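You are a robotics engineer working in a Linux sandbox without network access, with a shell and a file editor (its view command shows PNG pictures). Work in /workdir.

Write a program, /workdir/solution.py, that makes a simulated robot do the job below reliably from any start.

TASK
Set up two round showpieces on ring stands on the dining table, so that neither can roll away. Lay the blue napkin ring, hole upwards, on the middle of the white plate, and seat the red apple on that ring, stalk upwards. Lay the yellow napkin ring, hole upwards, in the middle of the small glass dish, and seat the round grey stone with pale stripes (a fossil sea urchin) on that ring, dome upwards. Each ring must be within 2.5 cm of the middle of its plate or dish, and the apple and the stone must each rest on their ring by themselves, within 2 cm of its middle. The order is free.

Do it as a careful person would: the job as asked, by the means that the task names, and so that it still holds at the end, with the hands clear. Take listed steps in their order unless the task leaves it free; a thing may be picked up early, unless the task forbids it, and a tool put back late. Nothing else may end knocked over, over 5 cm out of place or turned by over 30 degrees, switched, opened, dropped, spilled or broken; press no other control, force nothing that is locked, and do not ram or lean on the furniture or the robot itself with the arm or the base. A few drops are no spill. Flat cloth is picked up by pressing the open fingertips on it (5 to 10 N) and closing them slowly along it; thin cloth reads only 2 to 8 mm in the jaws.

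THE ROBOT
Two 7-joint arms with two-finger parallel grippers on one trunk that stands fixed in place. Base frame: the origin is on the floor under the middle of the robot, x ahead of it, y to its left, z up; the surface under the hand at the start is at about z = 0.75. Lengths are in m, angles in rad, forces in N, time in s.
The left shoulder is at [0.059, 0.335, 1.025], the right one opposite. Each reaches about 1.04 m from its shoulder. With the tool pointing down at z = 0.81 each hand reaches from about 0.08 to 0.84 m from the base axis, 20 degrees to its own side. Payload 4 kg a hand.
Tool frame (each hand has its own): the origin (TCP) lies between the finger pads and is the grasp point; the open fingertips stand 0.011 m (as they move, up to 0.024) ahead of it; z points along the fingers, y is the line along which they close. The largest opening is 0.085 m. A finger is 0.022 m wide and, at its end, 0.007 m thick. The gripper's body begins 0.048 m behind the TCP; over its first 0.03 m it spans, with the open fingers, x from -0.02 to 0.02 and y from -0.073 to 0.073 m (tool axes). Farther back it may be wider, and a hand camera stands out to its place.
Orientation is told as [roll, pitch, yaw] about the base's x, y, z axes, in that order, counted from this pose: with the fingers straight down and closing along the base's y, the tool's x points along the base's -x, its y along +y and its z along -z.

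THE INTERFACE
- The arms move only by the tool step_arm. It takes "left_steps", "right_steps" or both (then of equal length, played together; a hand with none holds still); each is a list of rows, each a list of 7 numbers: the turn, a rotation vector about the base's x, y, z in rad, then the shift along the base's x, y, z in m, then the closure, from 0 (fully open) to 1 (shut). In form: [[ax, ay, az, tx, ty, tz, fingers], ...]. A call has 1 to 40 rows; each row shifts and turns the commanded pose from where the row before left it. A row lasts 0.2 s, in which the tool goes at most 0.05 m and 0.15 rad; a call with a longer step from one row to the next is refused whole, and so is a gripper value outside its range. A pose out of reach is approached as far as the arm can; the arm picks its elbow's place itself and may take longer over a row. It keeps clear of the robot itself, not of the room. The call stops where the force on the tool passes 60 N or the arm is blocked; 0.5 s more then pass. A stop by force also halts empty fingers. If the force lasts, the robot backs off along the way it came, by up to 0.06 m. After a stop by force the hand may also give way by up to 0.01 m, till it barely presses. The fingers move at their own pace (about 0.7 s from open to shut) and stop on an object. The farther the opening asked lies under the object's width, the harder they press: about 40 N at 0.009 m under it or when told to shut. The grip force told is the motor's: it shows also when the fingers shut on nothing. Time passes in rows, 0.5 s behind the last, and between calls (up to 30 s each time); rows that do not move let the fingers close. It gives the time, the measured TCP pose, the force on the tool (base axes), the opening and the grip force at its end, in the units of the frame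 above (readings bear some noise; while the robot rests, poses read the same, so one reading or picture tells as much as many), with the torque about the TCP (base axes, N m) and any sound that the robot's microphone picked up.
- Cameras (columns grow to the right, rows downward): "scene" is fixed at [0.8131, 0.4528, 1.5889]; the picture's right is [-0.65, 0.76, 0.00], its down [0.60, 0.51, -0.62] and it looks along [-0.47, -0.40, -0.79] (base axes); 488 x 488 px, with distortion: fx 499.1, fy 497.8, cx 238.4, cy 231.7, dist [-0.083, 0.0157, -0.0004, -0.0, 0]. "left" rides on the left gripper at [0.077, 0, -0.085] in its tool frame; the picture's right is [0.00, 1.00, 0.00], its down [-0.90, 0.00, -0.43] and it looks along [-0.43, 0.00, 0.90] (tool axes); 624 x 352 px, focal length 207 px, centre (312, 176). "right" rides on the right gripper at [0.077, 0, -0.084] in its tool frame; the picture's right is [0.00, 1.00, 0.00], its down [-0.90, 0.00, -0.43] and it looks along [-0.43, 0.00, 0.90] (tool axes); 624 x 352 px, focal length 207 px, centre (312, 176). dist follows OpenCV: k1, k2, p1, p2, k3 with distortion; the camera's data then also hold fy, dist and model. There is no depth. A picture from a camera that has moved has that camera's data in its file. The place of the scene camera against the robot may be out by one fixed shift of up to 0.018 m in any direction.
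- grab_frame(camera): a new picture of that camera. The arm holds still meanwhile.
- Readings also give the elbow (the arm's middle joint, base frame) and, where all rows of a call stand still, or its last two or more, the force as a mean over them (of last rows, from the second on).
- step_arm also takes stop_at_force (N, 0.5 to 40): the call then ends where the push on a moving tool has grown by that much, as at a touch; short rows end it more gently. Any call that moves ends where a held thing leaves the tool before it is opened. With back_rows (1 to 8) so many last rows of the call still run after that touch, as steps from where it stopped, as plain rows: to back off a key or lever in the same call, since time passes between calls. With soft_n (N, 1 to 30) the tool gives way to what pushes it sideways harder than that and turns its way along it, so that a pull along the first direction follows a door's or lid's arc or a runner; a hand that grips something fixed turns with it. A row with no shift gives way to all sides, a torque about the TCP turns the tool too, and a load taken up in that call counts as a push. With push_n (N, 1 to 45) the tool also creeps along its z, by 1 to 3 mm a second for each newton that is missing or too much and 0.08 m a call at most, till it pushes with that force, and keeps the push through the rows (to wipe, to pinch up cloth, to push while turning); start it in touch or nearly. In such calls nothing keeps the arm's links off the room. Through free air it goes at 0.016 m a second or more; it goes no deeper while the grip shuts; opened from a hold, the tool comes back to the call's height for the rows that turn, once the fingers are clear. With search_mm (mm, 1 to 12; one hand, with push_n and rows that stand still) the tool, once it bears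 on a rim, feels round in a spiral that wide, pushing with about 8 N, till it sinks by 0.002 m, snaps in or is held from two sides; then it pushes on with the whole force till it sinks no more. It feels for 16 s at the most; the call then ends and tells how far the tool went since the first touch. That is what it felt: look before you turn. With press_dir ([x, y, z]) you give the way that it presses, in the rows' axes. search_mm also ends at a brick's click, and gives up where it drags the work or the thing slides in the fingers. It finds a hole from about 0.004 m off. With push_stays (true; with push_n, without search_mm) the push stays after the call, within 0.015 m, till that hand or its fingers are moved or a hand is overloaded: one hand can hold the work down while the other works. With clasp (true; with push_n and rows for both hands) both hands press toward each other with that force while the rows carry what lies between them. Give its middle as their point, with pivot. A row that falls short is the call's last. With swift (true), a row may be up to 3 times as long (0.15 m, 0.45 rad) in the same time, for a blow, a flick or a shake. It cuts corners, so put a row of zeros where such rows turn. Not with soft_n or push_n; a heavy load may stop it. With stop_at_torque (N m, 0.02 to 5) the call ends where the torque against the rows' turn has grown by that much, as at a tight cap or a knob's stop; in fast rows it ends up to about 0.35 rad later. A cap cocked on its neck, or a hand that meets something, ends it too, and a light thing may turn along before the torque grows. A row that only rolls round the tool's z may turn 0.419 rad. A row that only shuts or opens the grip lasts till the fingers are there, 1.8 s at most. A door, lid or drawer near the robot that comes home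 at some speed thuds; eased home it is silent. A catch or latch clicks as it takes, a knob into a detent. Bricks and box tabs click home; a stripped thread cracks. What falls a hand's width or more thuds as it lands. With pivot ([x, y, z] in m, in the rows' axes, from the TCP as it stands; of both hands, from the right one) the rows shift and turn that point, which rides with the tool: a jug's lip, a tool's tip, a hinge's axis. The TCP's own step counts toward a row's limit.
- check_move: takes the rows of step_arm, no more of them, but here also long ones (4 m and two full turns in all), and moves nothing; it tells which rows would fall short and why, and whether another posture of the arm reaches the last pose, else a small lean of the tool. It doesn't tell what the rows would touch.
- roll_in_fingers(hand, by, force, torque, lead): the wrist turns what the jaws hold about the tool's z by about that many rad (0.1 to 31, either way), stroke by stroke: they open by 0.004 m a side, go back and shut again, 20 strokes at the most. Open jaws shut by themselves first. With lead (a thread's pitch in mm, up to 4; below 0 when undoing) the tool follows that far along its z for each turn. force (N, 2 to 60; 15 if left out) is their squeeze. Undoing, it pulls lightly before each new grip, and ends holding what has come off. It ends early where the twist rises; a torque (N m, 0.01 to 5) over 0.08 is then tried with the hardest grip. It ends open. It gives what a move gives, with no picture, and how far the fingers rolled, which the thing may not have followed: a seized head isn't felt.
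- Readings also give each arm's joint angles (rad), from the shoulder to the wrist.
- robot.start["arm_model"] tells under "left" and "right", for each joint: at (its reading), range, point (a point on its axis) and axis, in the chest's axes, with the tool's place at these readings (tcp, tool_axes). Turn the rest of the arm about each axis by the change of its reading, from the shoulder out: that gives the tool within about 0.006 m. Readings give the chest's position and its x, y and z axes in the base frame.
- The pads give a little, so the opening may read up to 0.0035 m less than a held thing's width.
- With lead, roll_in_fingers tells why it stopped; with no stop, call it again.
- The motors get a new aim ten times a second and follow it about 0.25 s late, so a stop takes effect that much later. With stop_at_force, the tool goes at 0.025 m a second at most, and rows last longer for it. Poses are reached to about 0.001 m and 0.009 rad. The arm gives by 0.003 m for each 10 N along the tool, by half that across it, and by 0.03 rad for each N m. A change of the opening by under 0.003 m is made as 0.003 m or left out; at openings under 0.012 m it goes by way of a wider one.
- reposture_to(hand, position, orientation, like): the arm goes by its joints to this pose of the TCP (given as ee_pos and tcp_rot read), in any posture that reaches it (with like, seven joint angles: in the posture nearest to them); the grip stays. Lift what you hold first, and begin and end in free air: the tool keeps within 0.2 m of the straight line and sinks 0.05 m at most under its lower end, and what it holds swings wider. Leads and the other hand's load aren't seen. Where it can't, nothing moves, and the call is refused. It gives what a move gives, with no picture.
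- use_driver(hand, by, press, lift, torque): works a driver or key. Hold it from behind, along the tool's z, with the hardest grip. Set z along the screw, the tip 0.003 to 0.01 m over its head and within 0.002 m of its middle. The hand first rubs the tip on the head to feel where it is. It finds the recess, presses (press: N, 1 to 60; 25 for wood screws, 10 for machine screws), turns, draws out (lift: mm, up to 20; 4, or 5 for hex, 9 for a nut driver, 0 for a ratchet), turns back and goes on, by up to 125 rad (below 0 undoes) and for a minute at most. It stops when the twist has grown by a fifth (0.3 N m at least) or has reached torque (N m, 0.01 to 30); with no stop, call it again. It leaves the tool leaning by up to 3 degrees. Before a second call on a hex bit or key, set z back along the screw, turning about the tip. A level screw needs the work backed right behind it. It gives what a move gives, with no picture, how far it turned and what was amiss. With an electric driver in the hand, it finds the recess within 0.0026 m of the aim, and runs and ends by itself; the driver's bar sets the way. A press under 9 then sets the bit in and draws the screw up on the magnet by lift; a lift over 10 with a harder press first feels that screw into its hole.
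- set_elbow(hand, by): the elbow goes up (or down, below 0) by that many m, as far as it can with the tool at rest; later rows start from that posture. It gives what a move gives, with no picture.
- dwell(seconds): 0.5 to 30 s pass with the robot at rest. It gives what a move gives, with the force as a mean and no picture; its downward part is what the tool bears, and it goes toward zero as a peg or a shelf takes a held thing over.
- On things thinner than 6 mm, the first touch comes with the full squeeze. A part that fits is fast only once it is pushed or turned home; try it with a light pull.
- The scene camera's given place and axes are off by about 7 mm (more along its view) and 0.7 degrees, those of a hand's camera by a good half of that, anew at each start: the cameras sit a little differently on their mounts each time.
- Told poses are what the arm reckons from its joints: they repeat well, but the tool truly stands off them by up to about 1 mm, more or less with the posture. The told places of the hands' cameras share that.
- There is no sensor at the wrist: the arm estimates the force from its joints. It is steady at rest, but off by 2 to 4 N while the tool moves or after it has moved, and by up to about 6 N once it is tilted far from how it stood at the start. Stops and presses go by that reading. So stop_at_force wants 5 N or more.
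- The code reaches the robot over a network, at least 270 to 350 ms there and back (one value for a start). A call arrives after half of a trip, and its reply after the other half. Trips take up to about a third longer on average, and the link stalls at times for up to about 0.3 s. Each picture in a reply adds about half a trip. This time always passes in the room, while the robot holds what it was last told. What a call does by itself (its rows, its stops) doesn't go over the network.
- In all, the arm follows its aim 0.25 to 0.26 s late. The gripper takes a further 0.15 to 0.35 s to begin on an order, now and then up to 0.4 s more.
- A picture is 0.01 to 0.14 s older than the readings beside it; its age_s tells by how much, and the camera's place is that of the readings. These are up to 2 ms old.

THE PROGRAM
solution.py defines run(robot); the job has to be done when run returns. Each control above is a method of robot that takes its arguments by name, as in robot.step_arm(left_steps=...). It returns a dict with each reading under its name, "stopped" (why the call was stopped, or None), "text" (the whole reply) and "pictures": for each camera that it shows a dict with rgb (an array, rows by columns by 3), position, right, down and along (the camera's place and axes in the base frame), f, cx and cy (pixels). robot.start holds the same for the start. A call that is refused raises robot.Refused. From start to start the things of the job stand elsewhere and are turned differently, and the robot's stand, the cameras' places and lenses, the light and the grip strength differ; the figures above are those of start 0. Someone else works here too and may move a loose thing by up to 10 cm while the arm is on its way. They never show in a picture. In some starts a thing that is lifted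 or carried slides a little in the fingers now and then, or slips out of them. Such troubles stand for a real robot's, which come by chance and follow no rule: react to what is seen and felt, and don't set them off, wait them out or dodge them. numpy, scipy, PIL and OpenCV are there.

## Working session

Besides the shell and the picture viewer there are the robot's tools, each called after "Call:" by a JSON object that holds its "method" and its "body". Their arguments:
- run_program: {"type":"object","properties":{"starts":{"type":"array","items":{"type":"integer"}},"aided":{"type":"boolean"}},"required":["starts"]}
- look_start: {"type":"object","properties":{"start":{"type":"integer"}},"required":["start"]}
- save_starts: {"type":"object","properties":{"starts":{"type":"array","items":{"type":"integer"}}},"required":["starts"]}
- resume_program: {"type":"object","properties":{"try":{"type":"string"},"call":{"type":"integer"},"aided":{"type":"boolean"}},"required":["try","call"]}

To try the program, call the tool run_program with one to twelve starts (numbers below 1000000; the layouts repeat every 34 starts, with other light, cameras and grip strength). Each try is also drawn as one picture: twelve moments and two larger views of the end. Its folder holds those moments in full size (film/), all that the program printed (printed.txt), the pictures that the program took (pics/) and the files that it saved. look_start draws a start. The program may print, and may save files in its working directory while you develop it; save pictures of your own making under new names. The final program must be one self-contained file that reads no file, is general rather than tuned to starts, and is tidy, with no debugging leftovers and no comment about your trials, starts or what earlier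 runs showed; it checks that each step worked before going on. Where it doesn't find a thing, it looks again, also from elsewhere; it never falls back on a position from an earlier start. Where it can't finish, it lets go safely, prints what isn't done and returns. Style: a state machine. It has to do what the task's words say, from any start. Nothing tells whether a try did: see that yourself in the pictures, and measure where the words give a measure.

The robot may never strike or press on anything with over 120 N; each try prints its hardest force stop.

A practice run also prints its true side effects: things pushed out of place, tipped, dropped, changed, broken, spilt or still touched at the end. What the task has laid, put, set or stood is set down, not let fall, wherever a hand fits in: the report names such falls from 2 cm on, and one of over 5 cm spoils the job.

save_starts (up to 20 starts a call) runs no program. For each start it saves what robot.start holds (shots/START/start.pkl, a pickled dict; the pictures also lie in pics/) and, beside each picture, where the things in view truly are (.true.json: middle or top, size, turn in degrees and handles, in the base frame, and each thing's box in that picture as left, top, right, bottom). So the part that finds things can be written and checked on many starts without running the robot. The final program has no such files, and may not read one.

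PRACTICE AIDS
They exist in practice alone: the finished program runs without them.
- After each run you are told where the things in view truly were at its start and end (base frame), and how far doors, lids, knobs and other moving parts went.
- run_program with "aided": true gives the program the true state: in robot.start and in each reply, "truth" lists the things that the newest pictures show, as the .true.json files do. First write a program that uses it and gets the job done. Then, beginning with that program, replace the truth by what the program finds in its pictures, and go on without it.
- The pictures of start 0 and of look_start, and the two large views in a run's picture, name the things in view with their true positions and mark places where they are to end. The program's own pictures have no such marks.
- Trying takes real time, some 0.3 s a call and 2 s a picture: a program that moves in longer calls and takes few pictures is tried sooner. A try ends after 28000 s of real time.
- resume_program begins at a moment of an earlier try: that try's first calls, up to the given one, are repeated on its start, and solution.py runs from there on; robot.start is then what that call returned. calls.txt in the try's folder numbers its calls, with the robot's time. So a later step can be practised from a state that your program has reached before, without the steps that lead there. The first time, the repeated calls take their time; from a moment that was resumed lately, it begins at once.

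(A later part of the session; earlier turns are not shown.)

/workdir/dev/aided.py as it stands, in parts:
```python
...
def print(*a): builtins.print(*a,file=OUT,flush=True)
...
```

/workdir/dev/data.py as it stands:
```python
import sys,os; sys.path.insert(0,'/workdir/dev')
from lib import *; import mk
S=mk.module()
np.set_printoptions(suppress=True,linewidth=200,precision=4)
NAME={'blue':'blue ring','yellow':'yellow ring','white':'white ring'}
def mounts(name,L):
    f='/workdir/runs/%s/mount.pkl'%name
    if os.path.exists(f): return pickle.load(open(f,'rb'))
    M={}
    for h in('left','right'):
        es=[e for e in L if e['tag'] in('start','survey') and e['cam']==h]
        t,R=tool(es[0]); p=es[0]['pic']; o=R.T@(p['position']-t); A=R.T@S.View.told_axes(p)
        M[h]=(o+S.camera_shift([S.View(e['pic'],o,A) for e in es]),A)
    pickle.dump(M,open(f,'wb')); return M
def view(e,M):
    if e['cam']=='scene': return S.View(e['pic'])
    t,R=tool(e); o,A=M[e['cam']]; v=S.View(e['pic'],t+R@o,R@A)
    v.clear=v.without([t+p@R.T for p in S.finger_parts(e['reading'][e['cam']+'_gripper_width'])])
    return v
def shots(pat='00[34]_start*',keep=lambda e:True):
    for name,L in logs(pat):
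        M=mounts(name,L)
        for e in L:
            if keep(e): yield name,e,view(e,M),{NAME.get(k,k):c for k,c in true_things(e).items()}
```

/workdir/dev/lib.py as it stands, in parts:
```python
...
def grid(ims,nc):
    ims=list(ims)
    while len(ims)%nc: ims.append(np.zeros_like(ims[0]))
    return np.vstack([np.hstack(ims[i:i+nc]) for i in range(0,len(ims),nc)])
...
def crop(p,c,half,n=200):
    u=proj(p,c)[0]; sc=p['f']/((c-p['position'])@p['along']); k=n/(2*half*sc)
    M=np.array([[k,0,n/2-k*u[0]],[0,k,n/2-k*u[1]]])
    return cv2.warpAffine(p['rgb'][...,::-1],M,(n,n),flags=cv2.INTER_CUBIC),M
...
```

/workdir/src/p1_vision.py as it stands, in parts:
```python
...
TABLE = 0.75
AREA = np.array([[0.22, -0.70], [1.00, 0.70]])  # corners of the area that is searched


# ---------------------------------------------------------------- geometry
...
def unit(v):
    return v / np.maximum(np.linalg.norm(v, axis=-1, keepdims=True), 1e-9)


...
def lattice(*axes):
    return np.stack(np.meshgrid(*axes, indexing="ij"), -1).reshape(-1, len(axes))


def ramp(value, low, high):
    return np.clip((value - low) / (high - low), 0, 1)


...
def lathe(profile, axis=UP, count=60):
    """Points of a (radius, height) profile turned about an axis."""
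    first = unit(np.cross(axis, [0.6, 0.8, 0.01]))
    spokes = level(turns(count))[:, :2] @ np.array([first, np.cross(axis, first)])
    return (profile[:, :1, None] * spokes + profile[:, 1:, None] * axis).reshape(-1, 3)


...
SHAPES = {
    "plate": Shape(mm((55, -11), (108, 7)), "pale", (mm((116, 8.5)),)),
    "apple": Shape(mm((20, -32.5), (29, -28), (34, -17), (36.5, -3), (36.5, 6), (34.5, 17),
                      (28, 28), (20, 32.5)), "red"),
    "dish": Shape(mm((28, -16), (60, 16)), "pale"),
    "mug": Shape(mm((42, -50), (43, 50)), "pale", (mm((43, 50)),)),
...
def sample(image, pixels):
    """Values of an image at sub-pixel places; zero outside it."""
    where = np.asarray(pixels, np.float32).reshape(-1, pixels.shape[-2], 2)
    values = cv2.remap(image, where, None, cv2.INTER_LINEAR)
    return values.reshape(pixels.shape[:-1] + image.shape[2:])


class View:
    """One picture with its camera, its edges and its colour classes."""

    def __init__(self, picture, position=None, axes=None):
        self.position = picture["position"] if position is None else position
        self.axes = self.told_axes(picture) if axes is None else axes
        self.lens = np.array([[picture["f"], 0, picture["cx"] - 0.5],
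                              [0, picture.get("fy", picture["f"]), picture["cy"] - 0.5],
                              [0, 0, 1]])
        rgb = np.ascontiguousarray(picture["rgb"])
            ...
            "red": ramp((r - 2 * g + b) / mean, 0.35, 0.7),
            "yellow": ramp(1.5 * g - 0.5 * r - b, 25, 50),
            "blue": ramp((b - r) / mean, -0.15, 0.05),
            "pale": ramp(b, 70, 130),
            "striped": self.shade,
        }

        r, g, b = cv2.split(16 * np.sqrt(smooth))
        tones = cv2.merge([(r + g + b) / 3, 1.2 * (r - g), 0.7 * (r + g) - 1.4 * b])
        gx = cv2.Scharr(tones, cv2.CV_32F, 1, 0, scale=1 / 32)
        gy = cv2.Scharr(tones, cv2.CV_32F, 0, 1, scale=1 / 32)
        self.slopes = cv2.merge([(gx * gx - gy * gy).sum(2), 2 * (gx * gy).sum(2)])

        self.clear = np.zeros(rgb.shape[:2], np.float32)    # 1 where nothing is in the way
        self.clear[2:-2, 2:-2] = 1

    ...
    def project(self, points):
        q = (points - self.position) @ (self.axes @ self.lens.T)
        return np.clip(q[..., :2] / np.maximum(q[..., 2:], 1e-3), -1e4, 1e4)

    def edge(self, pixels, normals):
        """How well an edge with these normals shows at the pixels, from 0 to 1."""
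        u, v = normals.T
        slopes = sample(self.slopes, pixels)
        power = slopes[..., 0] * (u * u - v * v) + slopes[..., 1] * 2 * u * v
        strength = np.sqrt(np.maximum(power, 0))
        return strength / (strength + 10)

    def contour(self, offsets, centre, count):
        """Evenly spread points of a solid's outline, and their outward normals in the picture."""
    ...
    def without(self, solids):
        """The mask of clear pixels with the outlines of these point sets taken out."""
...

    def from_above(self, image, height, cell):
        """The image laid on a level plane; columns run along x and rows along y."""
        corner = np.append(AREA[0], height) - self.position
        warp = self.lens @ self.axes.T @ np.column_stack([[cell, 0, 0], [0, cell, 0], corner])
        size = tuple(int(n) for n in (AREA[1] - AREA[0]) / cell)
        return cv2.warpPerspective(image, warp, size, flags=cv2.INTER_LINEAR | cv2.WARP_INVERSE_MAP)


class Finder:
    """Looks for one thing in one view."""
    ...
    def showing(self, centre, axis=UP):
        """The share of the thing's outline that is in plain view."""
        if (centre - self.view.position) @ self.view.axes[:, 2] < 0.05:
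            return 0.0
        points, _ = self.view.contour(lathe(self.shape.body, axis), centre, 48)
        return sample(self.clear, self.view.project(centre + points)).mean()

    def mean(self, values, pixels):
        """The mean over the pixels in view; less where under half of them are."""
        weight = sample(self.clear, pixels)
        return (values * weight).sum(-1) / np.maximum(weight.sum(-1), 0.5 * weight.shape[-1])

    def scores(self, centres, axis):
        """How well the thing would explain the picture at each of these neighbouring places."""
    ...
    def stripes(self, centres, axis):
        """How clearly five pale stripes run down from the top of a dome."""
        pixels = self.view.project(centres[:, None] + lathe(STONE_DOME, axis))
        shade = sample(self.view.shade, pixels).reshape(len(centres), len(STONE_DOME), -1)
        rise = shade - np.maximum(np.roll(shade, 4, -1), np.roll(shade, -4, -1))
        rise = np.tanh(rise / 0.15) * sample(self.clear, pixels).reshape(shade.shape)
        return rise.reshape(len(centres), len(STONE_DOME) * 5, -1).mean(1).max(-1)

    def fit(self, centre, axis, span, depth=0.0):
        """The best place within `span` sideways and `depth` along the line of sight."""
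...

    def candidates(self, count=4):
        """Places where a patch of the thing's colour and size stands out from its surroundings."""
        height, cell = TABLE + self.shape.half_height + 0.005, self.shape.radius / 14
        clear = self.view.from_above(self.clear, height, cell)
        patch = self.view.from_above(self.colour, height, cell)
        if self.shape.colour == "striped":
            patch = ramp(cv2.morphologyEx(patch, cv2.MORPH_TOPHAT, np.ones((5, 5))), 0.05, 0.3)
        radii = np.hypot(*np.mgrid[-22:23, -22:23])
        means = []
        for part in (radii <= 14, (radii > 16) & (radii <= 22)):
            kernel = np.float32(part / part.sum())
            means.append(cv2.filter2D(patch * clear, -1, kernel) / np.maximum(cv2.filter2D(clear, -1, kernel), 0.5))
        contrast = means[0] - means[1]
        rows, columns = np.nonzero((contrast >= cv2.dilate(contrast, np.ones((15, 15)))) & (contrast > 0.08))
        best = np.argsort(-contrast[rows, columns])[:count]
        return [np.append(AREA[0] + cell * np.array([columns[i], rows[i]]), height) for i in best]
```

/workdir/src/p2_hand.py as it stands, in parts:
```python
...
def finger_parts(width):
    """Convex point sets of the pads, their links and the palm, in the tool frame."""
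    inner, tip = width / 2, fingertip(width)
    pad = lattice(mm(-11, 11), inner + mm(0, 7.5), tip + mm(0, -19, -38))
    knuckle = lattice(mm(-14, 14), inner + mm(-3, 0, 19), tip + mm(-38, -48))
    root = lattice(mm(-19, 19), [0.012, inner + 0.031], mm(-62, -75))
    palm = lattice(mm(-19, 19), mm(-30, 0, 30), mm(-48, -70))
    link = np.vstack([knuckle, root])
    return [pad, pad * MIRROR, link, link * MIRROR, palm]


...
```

View /workdir/dev/m1.png

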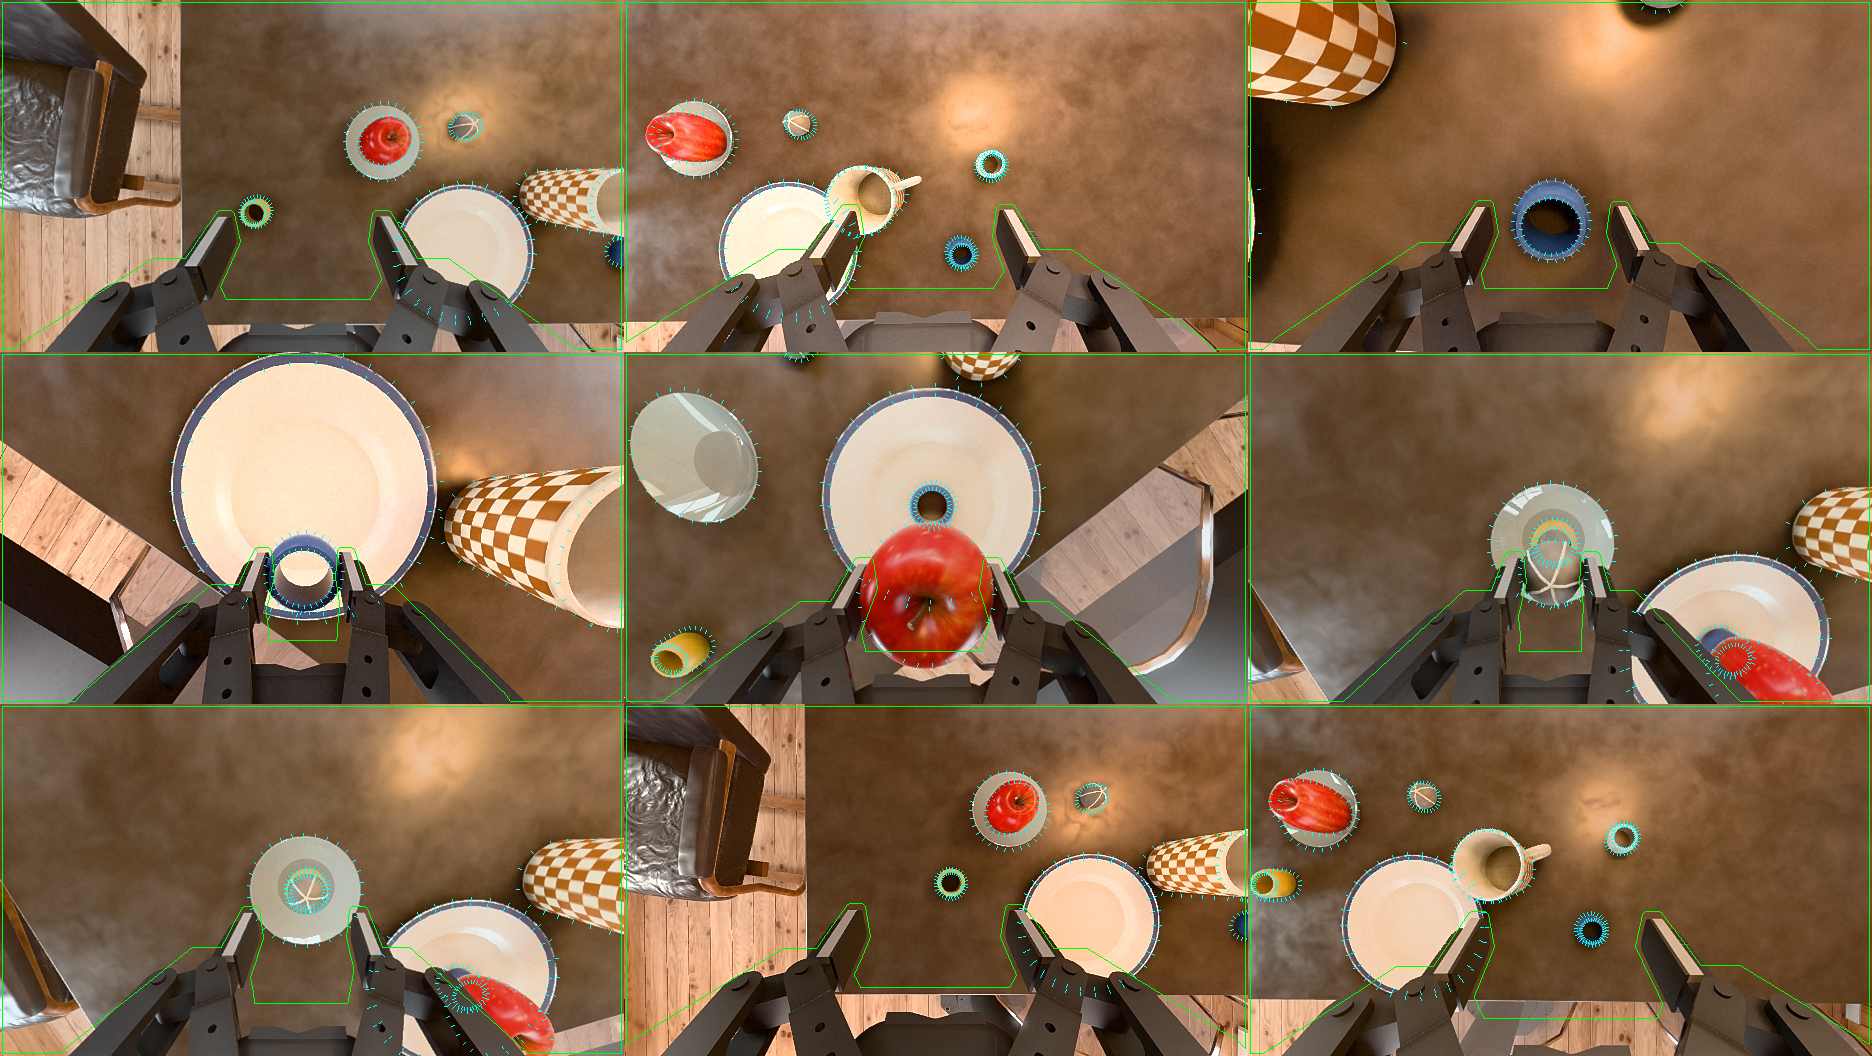

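```bash
cd /workdir; python3 - <<'EOF'
s=open('src/p2_hand.py').read()
s=s.replace("knuckle = lattice(mm(-14, 14), inner + mm(-3, 0, 19), tip + mm(-38, -48))","knuckle = lattice(mm(-12, 12), inner + mm(2, 18), tip + mm(-38, -48))")
s=s.replace("root = lattice(mm(-19, 19), [0.012, inner + 0.031], mm(-62, -75))","root = lattice(mm(-18, 18), [0.018, inner + 0.031], mm(-62, -75))")
s=s.replace("palm = lattice(mm(-19, 19), mm(-30, 0, 30), mm(-48, -70))","palm = lattice(mm(-12, 12), mm(-30, 0, 30), mm(-49, -70))")
open('src/p2_hand.py','w').write(s)
EOF
cat > dev/t_glob.py <<'EOF'
from data import *
import time
R=[]; t0=time.time()
tags=('start','survey','hover','after','park','end','done','lost2')
for n,e,v,T in shots('00[34]_start*',lambda e:any(t in e['tag'] for t in tags)):
    for k in S.SHAPES:
        if k not in T: continue
        c=T[k]
        occ=[T[o]+S.lathe(S.SHAPES[o].body,count=24) for o in T if o!=k and o not in('plate','dish') and (T[o]-c)@S.unit(v.position-c)>0] if 0 else []
        F=S.Finder(v,k,v.without(occ))
        covered=any(o in T and k==r and S.gap(T[o],c)<0.02 for r,o in(('blue ring','apple'),('yellow ring','stone')))
        show=F.showing(c)
        for i,p in enumerate(F.candidates()):
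            s=F.fit(p,S.UP,0.35*min(0.045,S.SHAPES[k].radius*1.3),0.03 if k not in('plate','dish','mug') else 0.01); F.scores(s.centre[None],S.UP)
            ray=S.unit(c-v.position); d=s.centre-c; lat=np.linalg.norm(d-ray*(d@ray))
            R.append(dict(run=n,tag=e['tag'],cam=e['cam'],k=k,i=i,lat=lat,score=s.score,edge=F.parts[0][0],look=F.parts[1][0],show=show,cov=covered,c=s.centre,dist=s.distance))
        R.append(dict(run=n,tag=e['tag'],cam=e['cam'],k=k,i=-1,show=show,cov=covered,lat=9,score=0))
print(time.time()-t0)
pickle.dump(R,open('/workdir/dev/glob.pkl','wb'))
EOF
cat > dev/t_glob2.py <<'EOF'
import pickle,numpy as np,collections
np.set_printoptions(suppress=True,linewidth=200,precision=2)
R=pickle.load(open('/workdir/dev/glob.pkl','rb'))
G=collections.defaultdict(list)
for r in R: G[r['k'],r['cam']=='scene',r['run'],r['tag'],r['cam']].append(r)
for sc in(False,True):
  for k in dict.fromkeys(r['k'] for r in R):
    tr=[];fa=[]
    for key,g in G.items():
        if key[:2]!=(k,sc): continue
        tol=0.035 if sc else 0.012
        if g[0]['show']>0.7 and not g[0]['cov']: tr.append((max([r['score'] for r in g if r['lat']<tol],default=0),key[2:]))
        f=[r for r in g if 0.04<r['lat']<9]
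        if f: b=max(f,key=lambda r:r['score']); fa.append((round(b['score'],2),key[2:],b['c'].round(2)))
    tr.sort(); fa.sort(key=lambda x:-x[0])
    print('scene' if sc else 'hand',k,len(tr),'true',np.percentile([t[0] for t in tr],[0,2,5,10,50]),'false',np.percentile([t[0] for t in fa],[50,90,98,100]),'\n    worst',tr[0][1],tr[1][1],'| false',fa[0][1:])
EOF
cd dev; python3 t_glob.py; python3 t_glob2.py
```

```text
165.90287899971008
hand plate 78 true [0.34 0.42 0.44 0.46 0.57] false [0.19 0.3  0.32 0.37] 
    worst ('004_start9', 'blue hover', 'right') ('004_start4', 'blue hover', 'right') | false (('004_start7', 'blue hover', 'right'), array([ 0.23, -0.36,  0.76]))
hand apple 102 true [0.71 0.77 0.78 0.8  0.86] false [0.04 0.04 0.04 0.04] 
    worst ('003_start12', 'end', 'left') ('004_start4', 'apple after', 'left') | false (('004_start11', 'stone after', 'left'), array([ 0.44, -0.04,  0.79]))
hand dish 154 true [0.  0.  0.  0.  0.8] false [0.35 0.47 0.62 0.64] 
    worst ('003_start0', 'start', 'right') ('003_start0', 'survey', 'left') | false (('003_start12', 'stone hover', 'left'), array([ 0.66, -0.26,  0.78]))
hand mug 114 true [0. 0. 0. 0. 0.] false [0.25 0.85 0.88 0.89] 
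    worst ('003_start0', 'blue after', 'right') ('003_start0', 'end', 'right') | false (('004_start11', 'yellow after', 'left'), array([0.65, 0.18, 0.79]))
hand blue ring 76 true [0.52 0.69 0.72 0.75 0.86] false [0.21 0.28 0.37 0.43] 
    worst ('004_start6', 'park', 'right') ('004_start4', 'park', 'right') | false (('004_start7', 'park', 'right'), array([ 0.39, -0.07,  0.73]))
hand yellow ring 81 true [0.57 0.63 0.69 0.75 0.86] false [0.17 0.24 0.26 0.27] 
    worst ('004_start4', 'yellow after', 'left') ('003_start0', 'apple after', 'left') | false (('004_start2', 'apple hover', 'left'), array([ 0.56, -0.17,  0.79]))
hand white ring 101 true [0. 0. 0. 0. 0.] false [0.4  0.53 0.75 0.85] 
    worst ('003_start0', 'blue after', 'right') ('003_start0', 'blue hover', 'right') | false (('004_start7', 'blue hover', 'right'), array([ 0.45, -0.3 ,  0.77]))
hand stone 159 true [0. 0. 0. 0. 0.] false [0.36 0.43 0.48 0.51] 
    worst ('003_start0', 'apple hover', 'left') ('003_start0', 'end', 'left') | false (('004_start5', 'apple hover', 'left'), array([0.55, 0.24, 0.75]))
scene plate 70 true [0.56 0.56 0.59 0.59 0.69] false [0.19 0.26 0.3  0.3 ] 
    worst ('004_start11', 'survey', 'scene') ('004_start4', 'start', 'scene') | false (('003_start12', 'park', 'scene'), array([0.38, 0.28, 0.76]))
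scene apple 70 true [0.67 0.76 0.77 0.78 0.9 ] false [0.15 0.17 0.19 0.19] 
    worst ('004_start11', 'end', 'scene') ('004_start4', 'apple done', 'scene') | false (('004_start1', 'park', 'scene'), array([ 0.4 , -0.06,  0.76]))
scene dish 67 true [0. 0. 0. 0. 0.] false [0.44 0.48 0.55 0.55] 
    worst ('003_start0', 'park', 'scene') ('003_start0', 'start', 'scene') | false (('004_start5', 'park', 'scene'), array([ 0.58, -0.22,  0.78]))
scene mug 70 true [0. 0. 0. 0. 0.] false [0.25 0.34 0.37 0.42] 
    worst ('003_start0', 'end', 'scene') ('003_start12', 'apple done', 'scene') | false (('003_start0', 'apple done', 'scene'), array([0.64, 0.18, 0.79]))
scene blue ring 42 true [0.53 0.53 0.68 0.72 0.87] false [0.22 0.35 0.48 0.51] 
    worst ('003_start12', 'survey', 'scene') ('003_start12', 'start', 'scene') | false (('004_start9', 'survey', 'scene'), array([ 0.75, -0.4 ,  0.79]))
scene yellow ring 57 true [0.79 0.8  0.8  0.84 0.86] false [0.14 0.22 0.22 0.22] 
    worst ('004_start6', 'apple done', 'scene') ('004_start6', 'survey', 'scene') | false (('004_start4', 'start', 'scene'), array([ 0.55, -0.15,  0.78]))
scene white ring 60 true [0.   0.   0.   0.   0.73] false [0.38 0.47 0.55 0.57] 
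    worst ('004_start10', 'apple done', 'scene') ('004_start10', 'end', 'scene') | false (('004_start4', 'start', 'scene'), array([ 0.42, -0.35,  0.73]))
scene stone 70 true [0. 0. 0. 0. 0.] false [0.38 0.41 0.43 0.46] 
    worst ('003_start0', 'apple done', 'scene') ('003_start0', 'end', 'scene') | false (('004_start9', 'start', 'scene'), array([0.38, 0.32, 0.76]))
```

```bash
cd /workdir; cat > dev/t_c.py <<'EOF'
from data import *
ims=[]
for n,e,v,T in shots('003_start0',lambda e:e['tag'] in('survey',)):
    im=e['pic']['rgb'][...,::-1].copy()
    for k,col in(('dish',(255,0,0)),('mug',(0,255,0)),('white ring',(0,0,255)),('stone',(255,0,255))):
        F=S.Finder(v,k,v.clear)
        for p in F.candidates(): cv2.circle(im,tuple(np.int32(v.project(p))),5,col,2)
    g=lambda a:cv2.cvtColor(np.uint8(np.clip(a,0,1)*255),cv2.COLOR_GRAY2BGR)
    th=cv2.morphologyEx(v.shade,cv2.MORPH_TOPHAT,np.ones((5,5)))
    for x in(im,g(v.colours['pale']),g(th*3)): ims.append(cv2.copyMakeBorder(x[-352:],0,0,0,624-x.shape[1],0))
cv2.imwrite('/workdir/dev/m1.png',grid(ims[:9],3))
EOF
cd dev; python3 t_c.py
```

```text
(no output)
```

View /workdir/dev/m1.png

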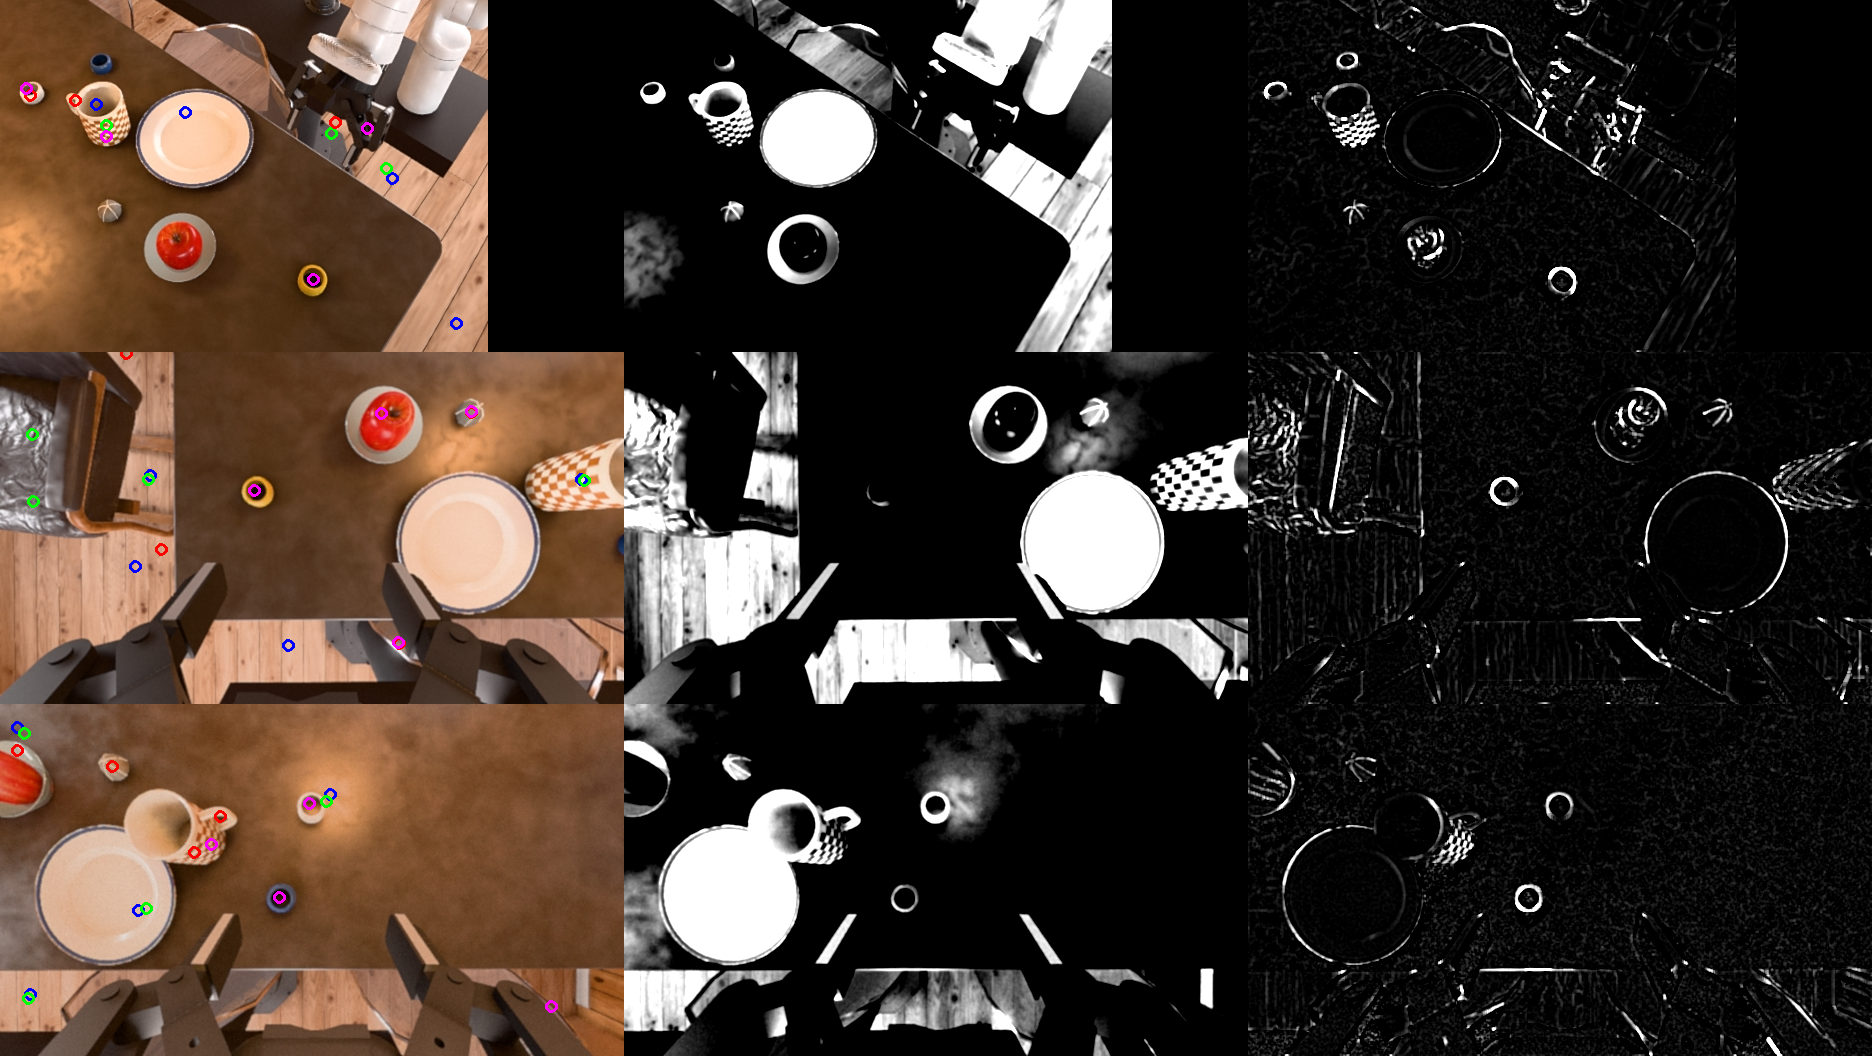

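```bash
cd /workdir; python3 - <<'EOF'
s=open('src/p1_vision.py').read()
s=s.replace('''class View:
''','''def slopes(tones):
    """Edge power in an image, as a vector at twice the edge normal's angle."""
    gx = cv2.Scharr(tones, cv2.CV_32F, 1, 0, scale=1 / 32)
    gy = cv2.Scharr(tones, cv2.CV_32F, 0, 1, scale=1 / 32)
    return cv2.merge([(gx * gx - gy * gy).sum(2), 2 * (gx * gy).sum(2)])


class View:
''')
s=s.replace('''        tones = cv2.merge([(r + g + b) / 3, 1.2 * (r - g), 0.7 * (r + g) - 1.4 * b])
        gx = cv2.Scharr(tones, cv2.CV_32F, 1, 0, scale=1 / 32)
        gy = cv2.Scharr(tones, cv2.CV_32F, 0, 1, scale=1 / 32)
        self.slopes = cv2.merge([(gx * gx - gy * gy).sum(2), 2 * (gx * gy).sum(2)])
''','''        self.tones = cv2.merge([(r + g + b) / 3, 1.2 * (r - g), 0.7 * (r + g) - 1.4 * b])
        self.slopes = slopes(self.tones)
''')
s=s.replace('''        slopes = sample(self.slopes, pixels)
        power = slopes[..., 0] * (u * u - v * v) + slopes[..., 1] * 2 * u * v
''','''        found = sample(self.slopes, pixels)
        power = found[..., 0] * (u * u - v * v) + found[..., 1] * 2 * u * v
''')
s=s.replace('''    def from_above(self, image, height, cell):''','''    def from_above(self, image, height):''')
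s=s.replace("np.column_stack([[cell, 0, 0], [0, cell, 0], corner])","np.column_stack([[CELL, 0, 0], [0, CELL, 0], corner])").replace("(AREA[1] - AREA[0]) / cell","(AREA[1] - AREA[0]) / CELL")
s=s.replace("# corners of the area that is searched\n","# corners of the area that is searched\nCELL = 0.002    # size of a pixel in a view from above\n")
i=s.index("    def candidates(")
s=s[:i]+'''    def candidates(self, count=4):
        """Likely places: patches of a strong colour, rims of pale things, the hub of the stripes."""
        view, shape = self.view, self.shape
        reach = int(shape.radius / CELL) + 3
        y, x = np.mgrid[-reach:reach + 1, -reach:reach + 1] * CELL
        radius, angle = np.hypot(x, y), np.arctan2(y, x)
        if shape.colour in ("pale", "striped"):
            rim, rise = shape.body[-1]
            found = slopes(view.from_above(view.tones, TABLE + shape.half_height + rise))
            strength = np.sqrt(np.linalg.norm(found, axis=2, keepdims=True)) + 1e-3
            layers = cv2.split(found / (strength * (strength + 10)))
            if shape.colour == "pale":
                weight = np.exp(-((radius - rim) / 0.003) ** 2)
            else:
                weight = -1.0 * ((radius > rim) & (radius < 0.75 * shape.radius))
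            kernels = weight * np.cos(2 * angle), weight * np.sin(2 * angle)
        else:
            rise = 0.005
            layers = [view.from_above(self.colour, TABLE + shape.half_height + rise)]
            weight = 1.0 * (radius < shape.radius)
            kernels = [weight]
        height = TABLE + shape.half_height + rise
        clear = view.from_above(self.clear, height)
        response = sum(cv2.filter2D(layer * clear, -1, kernel / np.abs(weight).sum())
                       for layer, kernel in zip(layers, kernels))
        peaks = (response >= cv2.dilate(response, np.ones((15, 15)))) & (response > 0.05)
        rows, columns = np.nonzero(peaks)
        best = np.argsort(-response[rows, columns])[:count]
        return [np.append(AREA[0] + CELL * np.array([columns[i], rows[i]]), height - rise) for i in best]
'''
open('src/p1_vision.py','w').write(s)
s=open('dev/t_glob.py').read()
s=s.replace("s=F.fit(p,S.UP,0.35*min(0.045,S.SHAPES[k].radius*1.3),0.03 if k not in('plate','dish','mug') else 0.01)","s=F.fit(p,S.UP,0.012 if k=='apple' else 0.008,0.03 if k not in('plate','dish','mug') else 0.01)")
open('dev/t_glob.py','w').write(s)
EOF
cd dev; python3 t_glob.py; python3 t_glob2.py
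```

```text
123.13406729698181
hand plate 78 true [0.43 0.43 0.44 0.47 0.57] false [0.18 0.3  0.39 0.46] 
    worst ('004_start13', 'blue hover', 'right') ('004_start1', 'blue hover', 'right') | false (('004_start9', 'blue hover', 'right'), array([0.22, 0.01, 0.75]))
hand apple 102 true [0.42 0.56 0.74 0.78 0.85] false [0.06 0.16 0.23 0.25] 
    worst ('003_start0', 'end', 'right') ('004_start11', 'park', 'right') | false (('003_start12', 'stone after', 'left'), array([ 0.61, -0.12,  0.77]))
hand dish 154 true [0.59 0.62 0.64 0.67 0.82] false [0.4  0.66 0.72 0.75] 
    worst ('004_start5', 'start', 'right') ('004_start2', 'yellow hover', 'left') | false (('004_start8', 'park', 'right'), array([ 0.54, -0.13,  0.75]))
hand mug 114 true [0.34 0.39 0.41 0.52 0.63] false [0.45 0.87 0.88 0.89] 
    worst ('004_start5', 'blue hover', 'right') ('004_start10', 'blue hover', 'right') | false (('004_start1', 'yellow after', 'left'), array([0.65, 0.12, 0.79]))
hand blue ring 76 true [0.   0.26 0.7  0.75 0.86] false [0.22 0.28 0.29 0.33] 
    worst ('004_start7', 'blue after', 'right') ('004_start7', 'start', 'right') | false (('004_start11', 'start', 'right'), array([0.95, 0.68, 0.77]))
hand yellow ring 81 true [0.38 0.44 0.57 0.62 0.85] false [0.17 0.24 0.25 0.28] 
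    worst ('004_start7', 'apple after', 'left') ('004_start4', 'apple after', 'left') | false (('004_start6', 'end', 'left'), array([ 0.57, -0.2 ,  0.76]))
hand white ring 101 true [0.   0.   0.47 0.53 0.76] false [0.43 0.83 0.87 0.89] 
    worst ('004_start3', 'start', 'left') ('004_start4', 'start', 'left') | false (('004_start13', 'survey', 'right'), array([ 0.5 , -0.3 ,  0.77]))
hand stone 159 true [0. 0. 0. 0. 0.] false [0.23 0.33 0.38 0.46] 
    worst ('003_start0', 'apple hover', 'left') ('003_start0', 'blue after', 'right') | false (('004_start1', 'start', 'left'), array([0.67, 0.13, 0.8 ]))
scene plate 70 true [0.54 0.56 0.58 0.6  0.68] false [0.18 0.27 0.34 0.37] 
    worst ('004_start4', 'start', 'scene') ('004_start4', 'park', 'scene') | false (('003_start12', 'end', 'scene'), array([ 0.38, -0.16,  0.77]))
scene apple 70 true [0.67 0.76 0.77 0.78 0.9 ] false [0.15 0.17 0.18 0.18] 
    worst ('004_start11', 'end', 'scene') ('004_start4', 'apple done', 'scene') | false (('004_start1', 'park', 'scene'), array([ 0.43, -0.  ,  0.74]))
scene dish 67 true [0.55 0.55 0.57 0.6  0.77] false [0.45 0.49 0.54 0.55] 
    worst ('004_start9', 'start', 'scene') ('004_start9', 'survey', 'scene') | false (('004_start5', 'park', 'scene'), array([ 0.58, -0.22,  0.78]))
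scene mug 70 true [0.   0.   0.53 0.56 0.65] false [0.34 0.4  0.41 0.43] 
    worst ('004_start9', 'end', 'scene') ('004_start9', 'park', 'scene') | false (('003_start0', 'apple done', 'scene'), array([0.64, 0.18, 0.78]))
scene blue ring 42 true [0.   0.   0.53 0.55 0.86] false [0.19 0.29 0.54 0.56] 
    worst ('004_start11', 'park', 'scene') ('004_start9', 'park', 'scene') | false (('004_start9', 'survey', 'scene'), array([ 0.75, -0.4 ,  0.79]))
scene yellow ring 57 true [0.76 0.76 0.77 0.8  0.86] false [0.14 0.21 0.22 0.23] 
    worst ('003_start12', 'survey', 'scene') ('003_start12', 'start', 'scene') | false (('004_start4', 'end', 'scene'), array([ 0.54, -0.16,  0.76]))
scene white ring 60 true [0.   0.   0.   0.66 0.79] false [0.35 0.51 0.56 0.57] 
    worst ('004_start9', 'end', 'scene') ('004_start9', 'park', 'scene') | false (('004_start4', 'start', 'scene'), array([ 0.42, -0.35,  0.73]))
scene stone 70 true [0. 0. 0. 0. 0.] false [0.18 0.35 0.39 0.42] 
    worst ('003_start0', 'apple done', 'scene') ('003_start0', 'end', 'scene') | false (('003_start12', 'survey', 'scene'), array([0.76, 0.07, 0.8 ]))
```

```bash
cd /workdir; cat > dev/t_s.py <<'EOF'
from data import *
ims=[]
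for n,e,v,T in shots('004_start[147]',lambda e:e['tag'] in('survey','stone hover','stone near','stone at','stone over','stone after')):
    if 'stone' not in T: continue
    c=T['stone']; F=S.Finder(v,'stone',v.clear)
    if F.showing(c)<0.3: continue
    s=F.fit(c,S.UP,0.02 if e['cam']=='scene' else 0.006,0.01); F.scores(s.centre[None],S.UP)
    cand=F.candidates(30); d=[np.linalg.norm(v.project(p)-v.project(s.centre)) for p in cand]
    print(n,e['tag'],e['cam'],np.round((s.centre-c)*1000,1),'%.2f'%s.score,np.round(np.ravel(F.parts),2),np.argmin(d) if d else None,np.round(min(d,default=0),1))
    im,M=crop(e['pic'],s.centre,0.035,230)
    p,_=v.contour(S.lathe(F.shape.body),s.centre,40)
    for u in v.project(np.vstack([p,S.lathe(S.STONE_DOME,count=12)])+s.centre): cv2.circle(im,tuple(np.int32(np.round(M@[*u,1]))),1,(0,255,0),-1)
    ims.append(im)
cv2.imwrite('/workdir/dev/m1.png',grid(ims,8))
EOF
cd dev; python3 t_s.py
```

```text
004_start1 survey scene [-24.4 -10.8 -13.8] 0.65 [0.65 0.66] 23 15.8
004_start1 survey left [-1.4 -1.7  1. ] 0.71 [0.56 0.92] 14 13.7
004_start1 survey right [-1.7 -2.2  6.2] 0.70 [0.67 0.73] 8 19.0
004_start1 stone hover left [ 0.7 -1.1  7.3] 0.83 [0.72 0.95] 11 17.3
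004_start1 stone near left [ 1.5 -0.4  4.8] 0.83 [0.71 0.96] 5 22.2
004_start1 stone at left [ 0.5 -0.2  2.3] 0.80 [0.67 0.97] 4 30.0
004_start1 stone over left [-0.7  0.4 -1.2] 0.48 [0.43 0.54] 0 5.1
004_start1 stone after left [-1.5 -0.3  0. ] 0.71 [0.55 0.91] 0 1.3
004_start4 survey scene [-2.3 -2.8 10.2] 0.63 [0.6  0.65] 26 53.1
004_start4 survey left [ 0.5 -5.7 -1.9] 0.60 [0.45 0.79] 5 20.1
004_start4 survey right [-1.7  0.2  2.1] 0.80 [0.71 0.9 ] 8 72.3
004_start4 stone hover left [ 0.6 -2.1 12.3] 0.69 [0.65 0.74] 8 15.7
004_start4 stone near left [ 0.3 -1.9  4.8] 0.73 [0.65 0.83] 8 18.7
004_start4 stone at left [ 0.6 -1.3  3.5] 0.74 [0.63 0.86] 4 33.3
004_start4 stone over left [-0.4 -1.7  1.2] 0.46 [0.49 0.44] 0 3.8
004_start4 stone after left [-2.  -1.  -2.4] 0.55 [0.48 0.63] 0 2.1
004_start7 survey scene [-8.2 -5.2  1.8] 0.70 [0.67 0.73] 18 64.6
004_start7 survey left [ 2.2 -2.3 -2.9] 0.71 [0.57 0.88] 22 14.7
004_start7 survey right [-1.1 -2.6  9.1] 0.72 [0.65 0.8 ] 26 8.8
004_start7 stone hover left [ 1.3 -0.4  6.1] 0.81 [0.71 0.94] 5 18.8
004_start7 stone near left [ 1.7 -0.5  4.8] 0.80 [0.67 0.96] 5 24.1
004_start7 stone at left [ 1.1 -0.6  2.3] 0.78 [0.63 0.97] 5 32.5
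004_start7 stone hover left [ 1.8 -0.9  7.4] 0.80 [0.7  0.92] 16 16.9
004_start7 stone near left [ 2.  -0.9  3.6] 0.81 [0.7  0.94] 4 23.2
004_start7 stone at left [ 1.4 -0.6  2.3] 0.77 [0.62 0.94] 4 26.7
004_start7 stone over left [ 0.2  0.5 -1.2] 0.58 [0.46 0.74] 0 5.3
004_start7 stone after left [0.  0.3 0. ] 0.65 [0.46 0.93] 4 0.5
```

View /workdir/dev/m1.png

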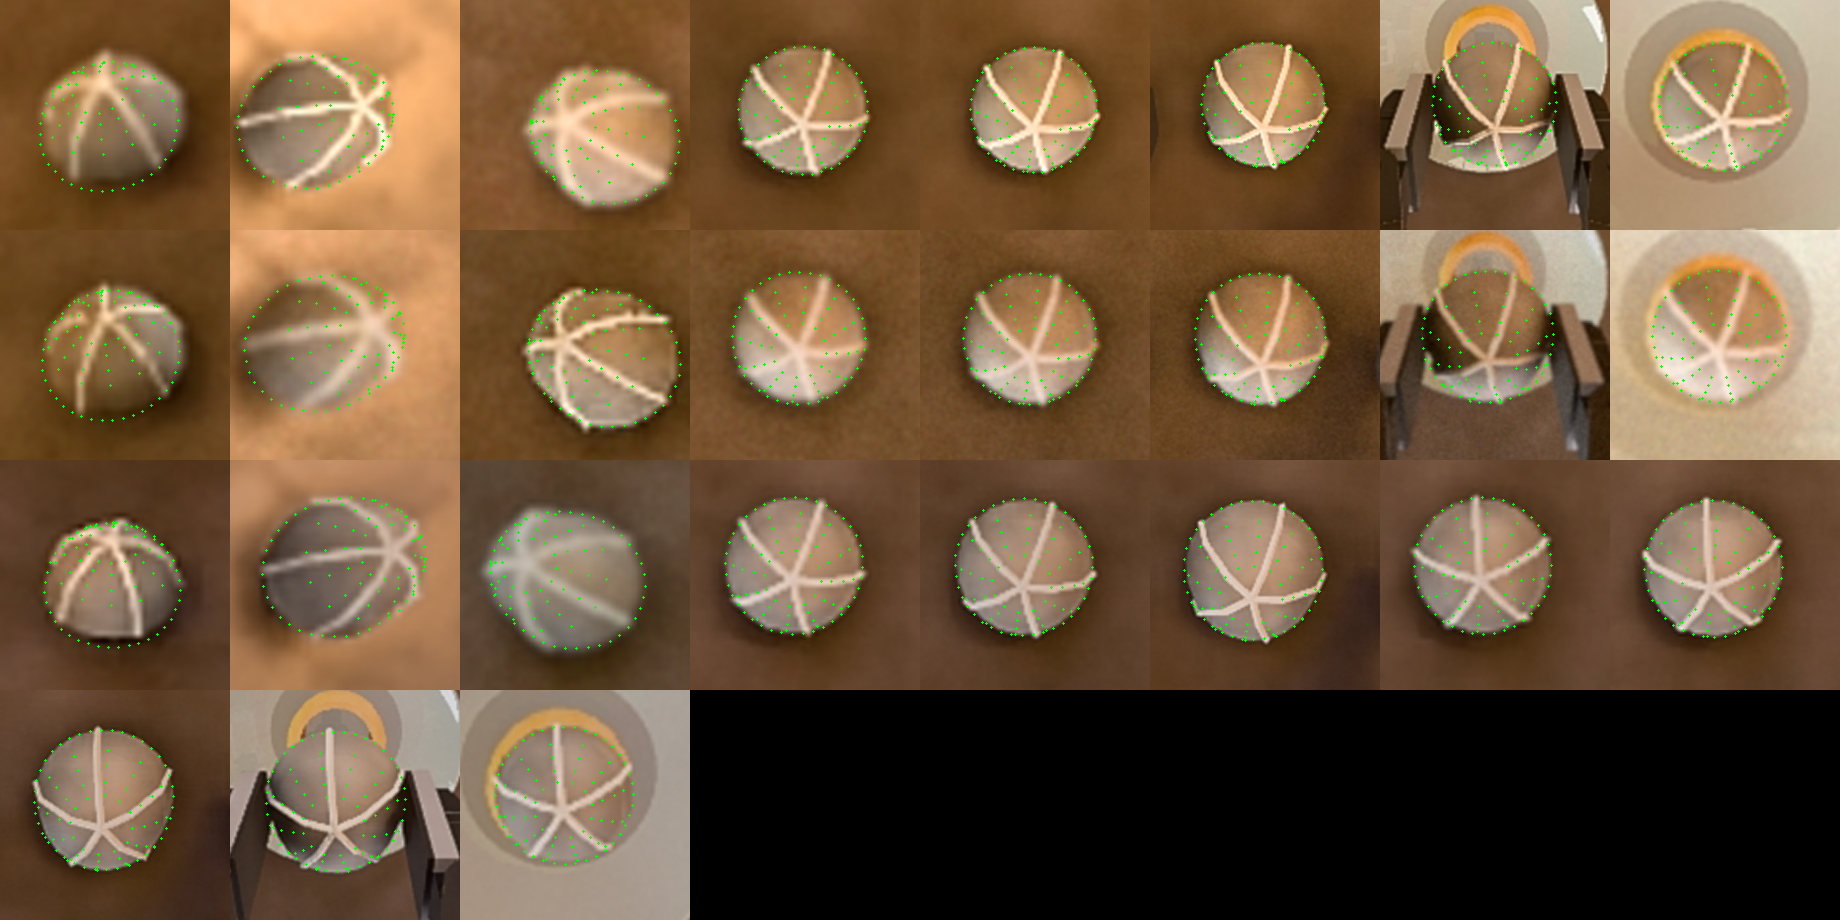

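```bash
cd /workdir; cat > dev/t_s2.py <<'EOF'
from data import *
import collections
res=collections.defaultdict(list); CELL=S.CELL
y,x=np.mgrid[-16:17,-16:17]*CELL; r,a=np.hypot(x,y),np.arctan2(y,x)
def f(im,k): return cv2.filter2D(im,-1,k)
for n,e,v,T in shots('00[34]_start*',lambda e:any(t in e['tag'] for t in('start','survey','hover','after','park','end','lost2'))):
    if 'stone' not in T: continue
    c=T['stone']; F=S.Finder(v,'stone',v.clear)
    if F.showing(c)<0.8: continue
    s=F.fit(c,S.UP,0.02 if e['cam']=='scene' else 0.006,0.01)
    if s.score<0.45: continue
    H=0.774; top=s.centre+[0,0,0.011]; ray=top-v.position; q=top+ray*(H-top[2])/ray[2]
    sh=v.from_above(v.shade,H); cl=v.from_above(v.clear,H); pale=v.from_above(v.colours['pale'],H)
    out={}
    for ks in(3,5):
        th=cv2.morphologyEx(sh,cv2.MORPH_TOPHAT,np.ones((ks,ks))); th=S.ramp(th,0.03,0.2)*cl
        w=((r>0.004)&(r<0.016))*1.0; w/=w.sum()
        h5=np.hypot(f(th,w*np.cos(5*a)),f(th,w*np.sin(5*a))); out['h5_%d'%ks]=h5
        sl=S.slopes(cv2.merge([th,th])); st=np.sqrt(np.linalg.norm(sl,axis=2,keepdims=True))+1e-4; L=cv2.split(sl/(st*(st+0.2)))
        rad=-f(L[0]*cl,w*np.cos(2*a))-f(L[1]*cl,w*np.sin(2*a)); out['rad_%d'%ks]=rad
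        out['both_%d'%ks]=np.maximum(rad,0)*h5
        d=(r<0.016)*1.0; o=((r>0.024)&(r<0.032))*1.0; out['blob_%d'%ks]=f(th,d/d.sum()-o/o.sum())
    for k,R in out.items():
        pk=(R>=cv2.dilate(R,np.ones((15,15))))&(R>0); rows,cols=np.nonzero(pk); b=np.argsort(-R[rows,cols])[:50]
        d=np.hypot(S.AREA[0][0]+cols[b]*CELL-q[0],S.AREA[0][1]+rows[b]*CELL-q[1]); ok=np.nonzero(d<0.008)[0]
        res[k,e['cam']=='scene'].append(ok[0] if len(ok) else 99)
for k,v in sorted(res.items()): v=np.array(v); print(k,len(v),[round((v<n).mean(),2) for n in(1,2,4,8,16)])
EOF
cd dev; python3 t_s2.py
```

```text
('blob_3', False) 154 [np.float64(0.33), np.float64(0.56), np.float64(0.66), np.float64(0.67), np.float64(0.68)]
('blob_3', True) 55 [np.float64(0.11), np.float64(0.36), np.float64(0.38), np.float64(0.47), np.float64(0.55)]
('blob_5', False) 154 [np.float64(0.06), np.float64(0.13), np.float64(0.37), np.float64(0.71), np.float64(0.77)]
('blob_5', True) 55 [np.float64(0.18), np.float64(0.29), np.float64(0.49), np.float64(0.64), np.float64(0.71)]
('both_3', False) 154 [np.float64(0.77), np.float64(0.82), np.float64(0.86), np.float64(0.91), np.float64(0.96)]
('both_3', True) 55 [np.float64(0.56), np.float64(0.58), np.float64(0.64), np.float64(0.78), np.float64(0.85)]
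('both_5', False) 154 [np.float64(0.77), np.float64(0.89), np.float64(0.94), np.float64(0.95), np.float64(0.99)]
('both_5', True) 55 [np.float64(0.53), np.float64(0.62), np.float64(0.69), np.float64(0.78), np.float64(0.82)]
('h5_3', False) 154 [np.float64(0.66), np.float64(0.76), np.float64(0.82), np.float64(0.89), np.float64(0.95)]
('h5_3', True) 55 [np.float64(0.45), np.float64(0.49), np.float64(0.51), np.float64(0.58), np.float64(0.84)]
('h5_5', False) 154 [np.float64(0.55), np.float64(0.68), np.float64(0.83), np.float64(0.93), np.float64(0.97)]
('h5_5', True) 55 [np.float64(0.44), np.float64(0.51), np.float64(0.58), np.float64(0.67), np.float64(0.82)]
('rad_3', False) 154 [np.float64(0.83), np.float64(0.87), np.float64(0.88), np.float64(0.9), np.float64(0.94)]
('rad_3', True) 55 [np.float64(0.58), np.float64(0.64), np.float64(0.69), np.float64(0.75), np.float64(0.84)]
('rad_5', False) 154 [np.float64(0.7), np.float64(0.82), np.float64(0.89), np.float64(0.92), np.float64(0.96)]
('rad_5', True) 55 [np.float64(0.53), np.float64(0.6), np.float64(0.65), np.float64(0.75), np.float64(0.75)]
```

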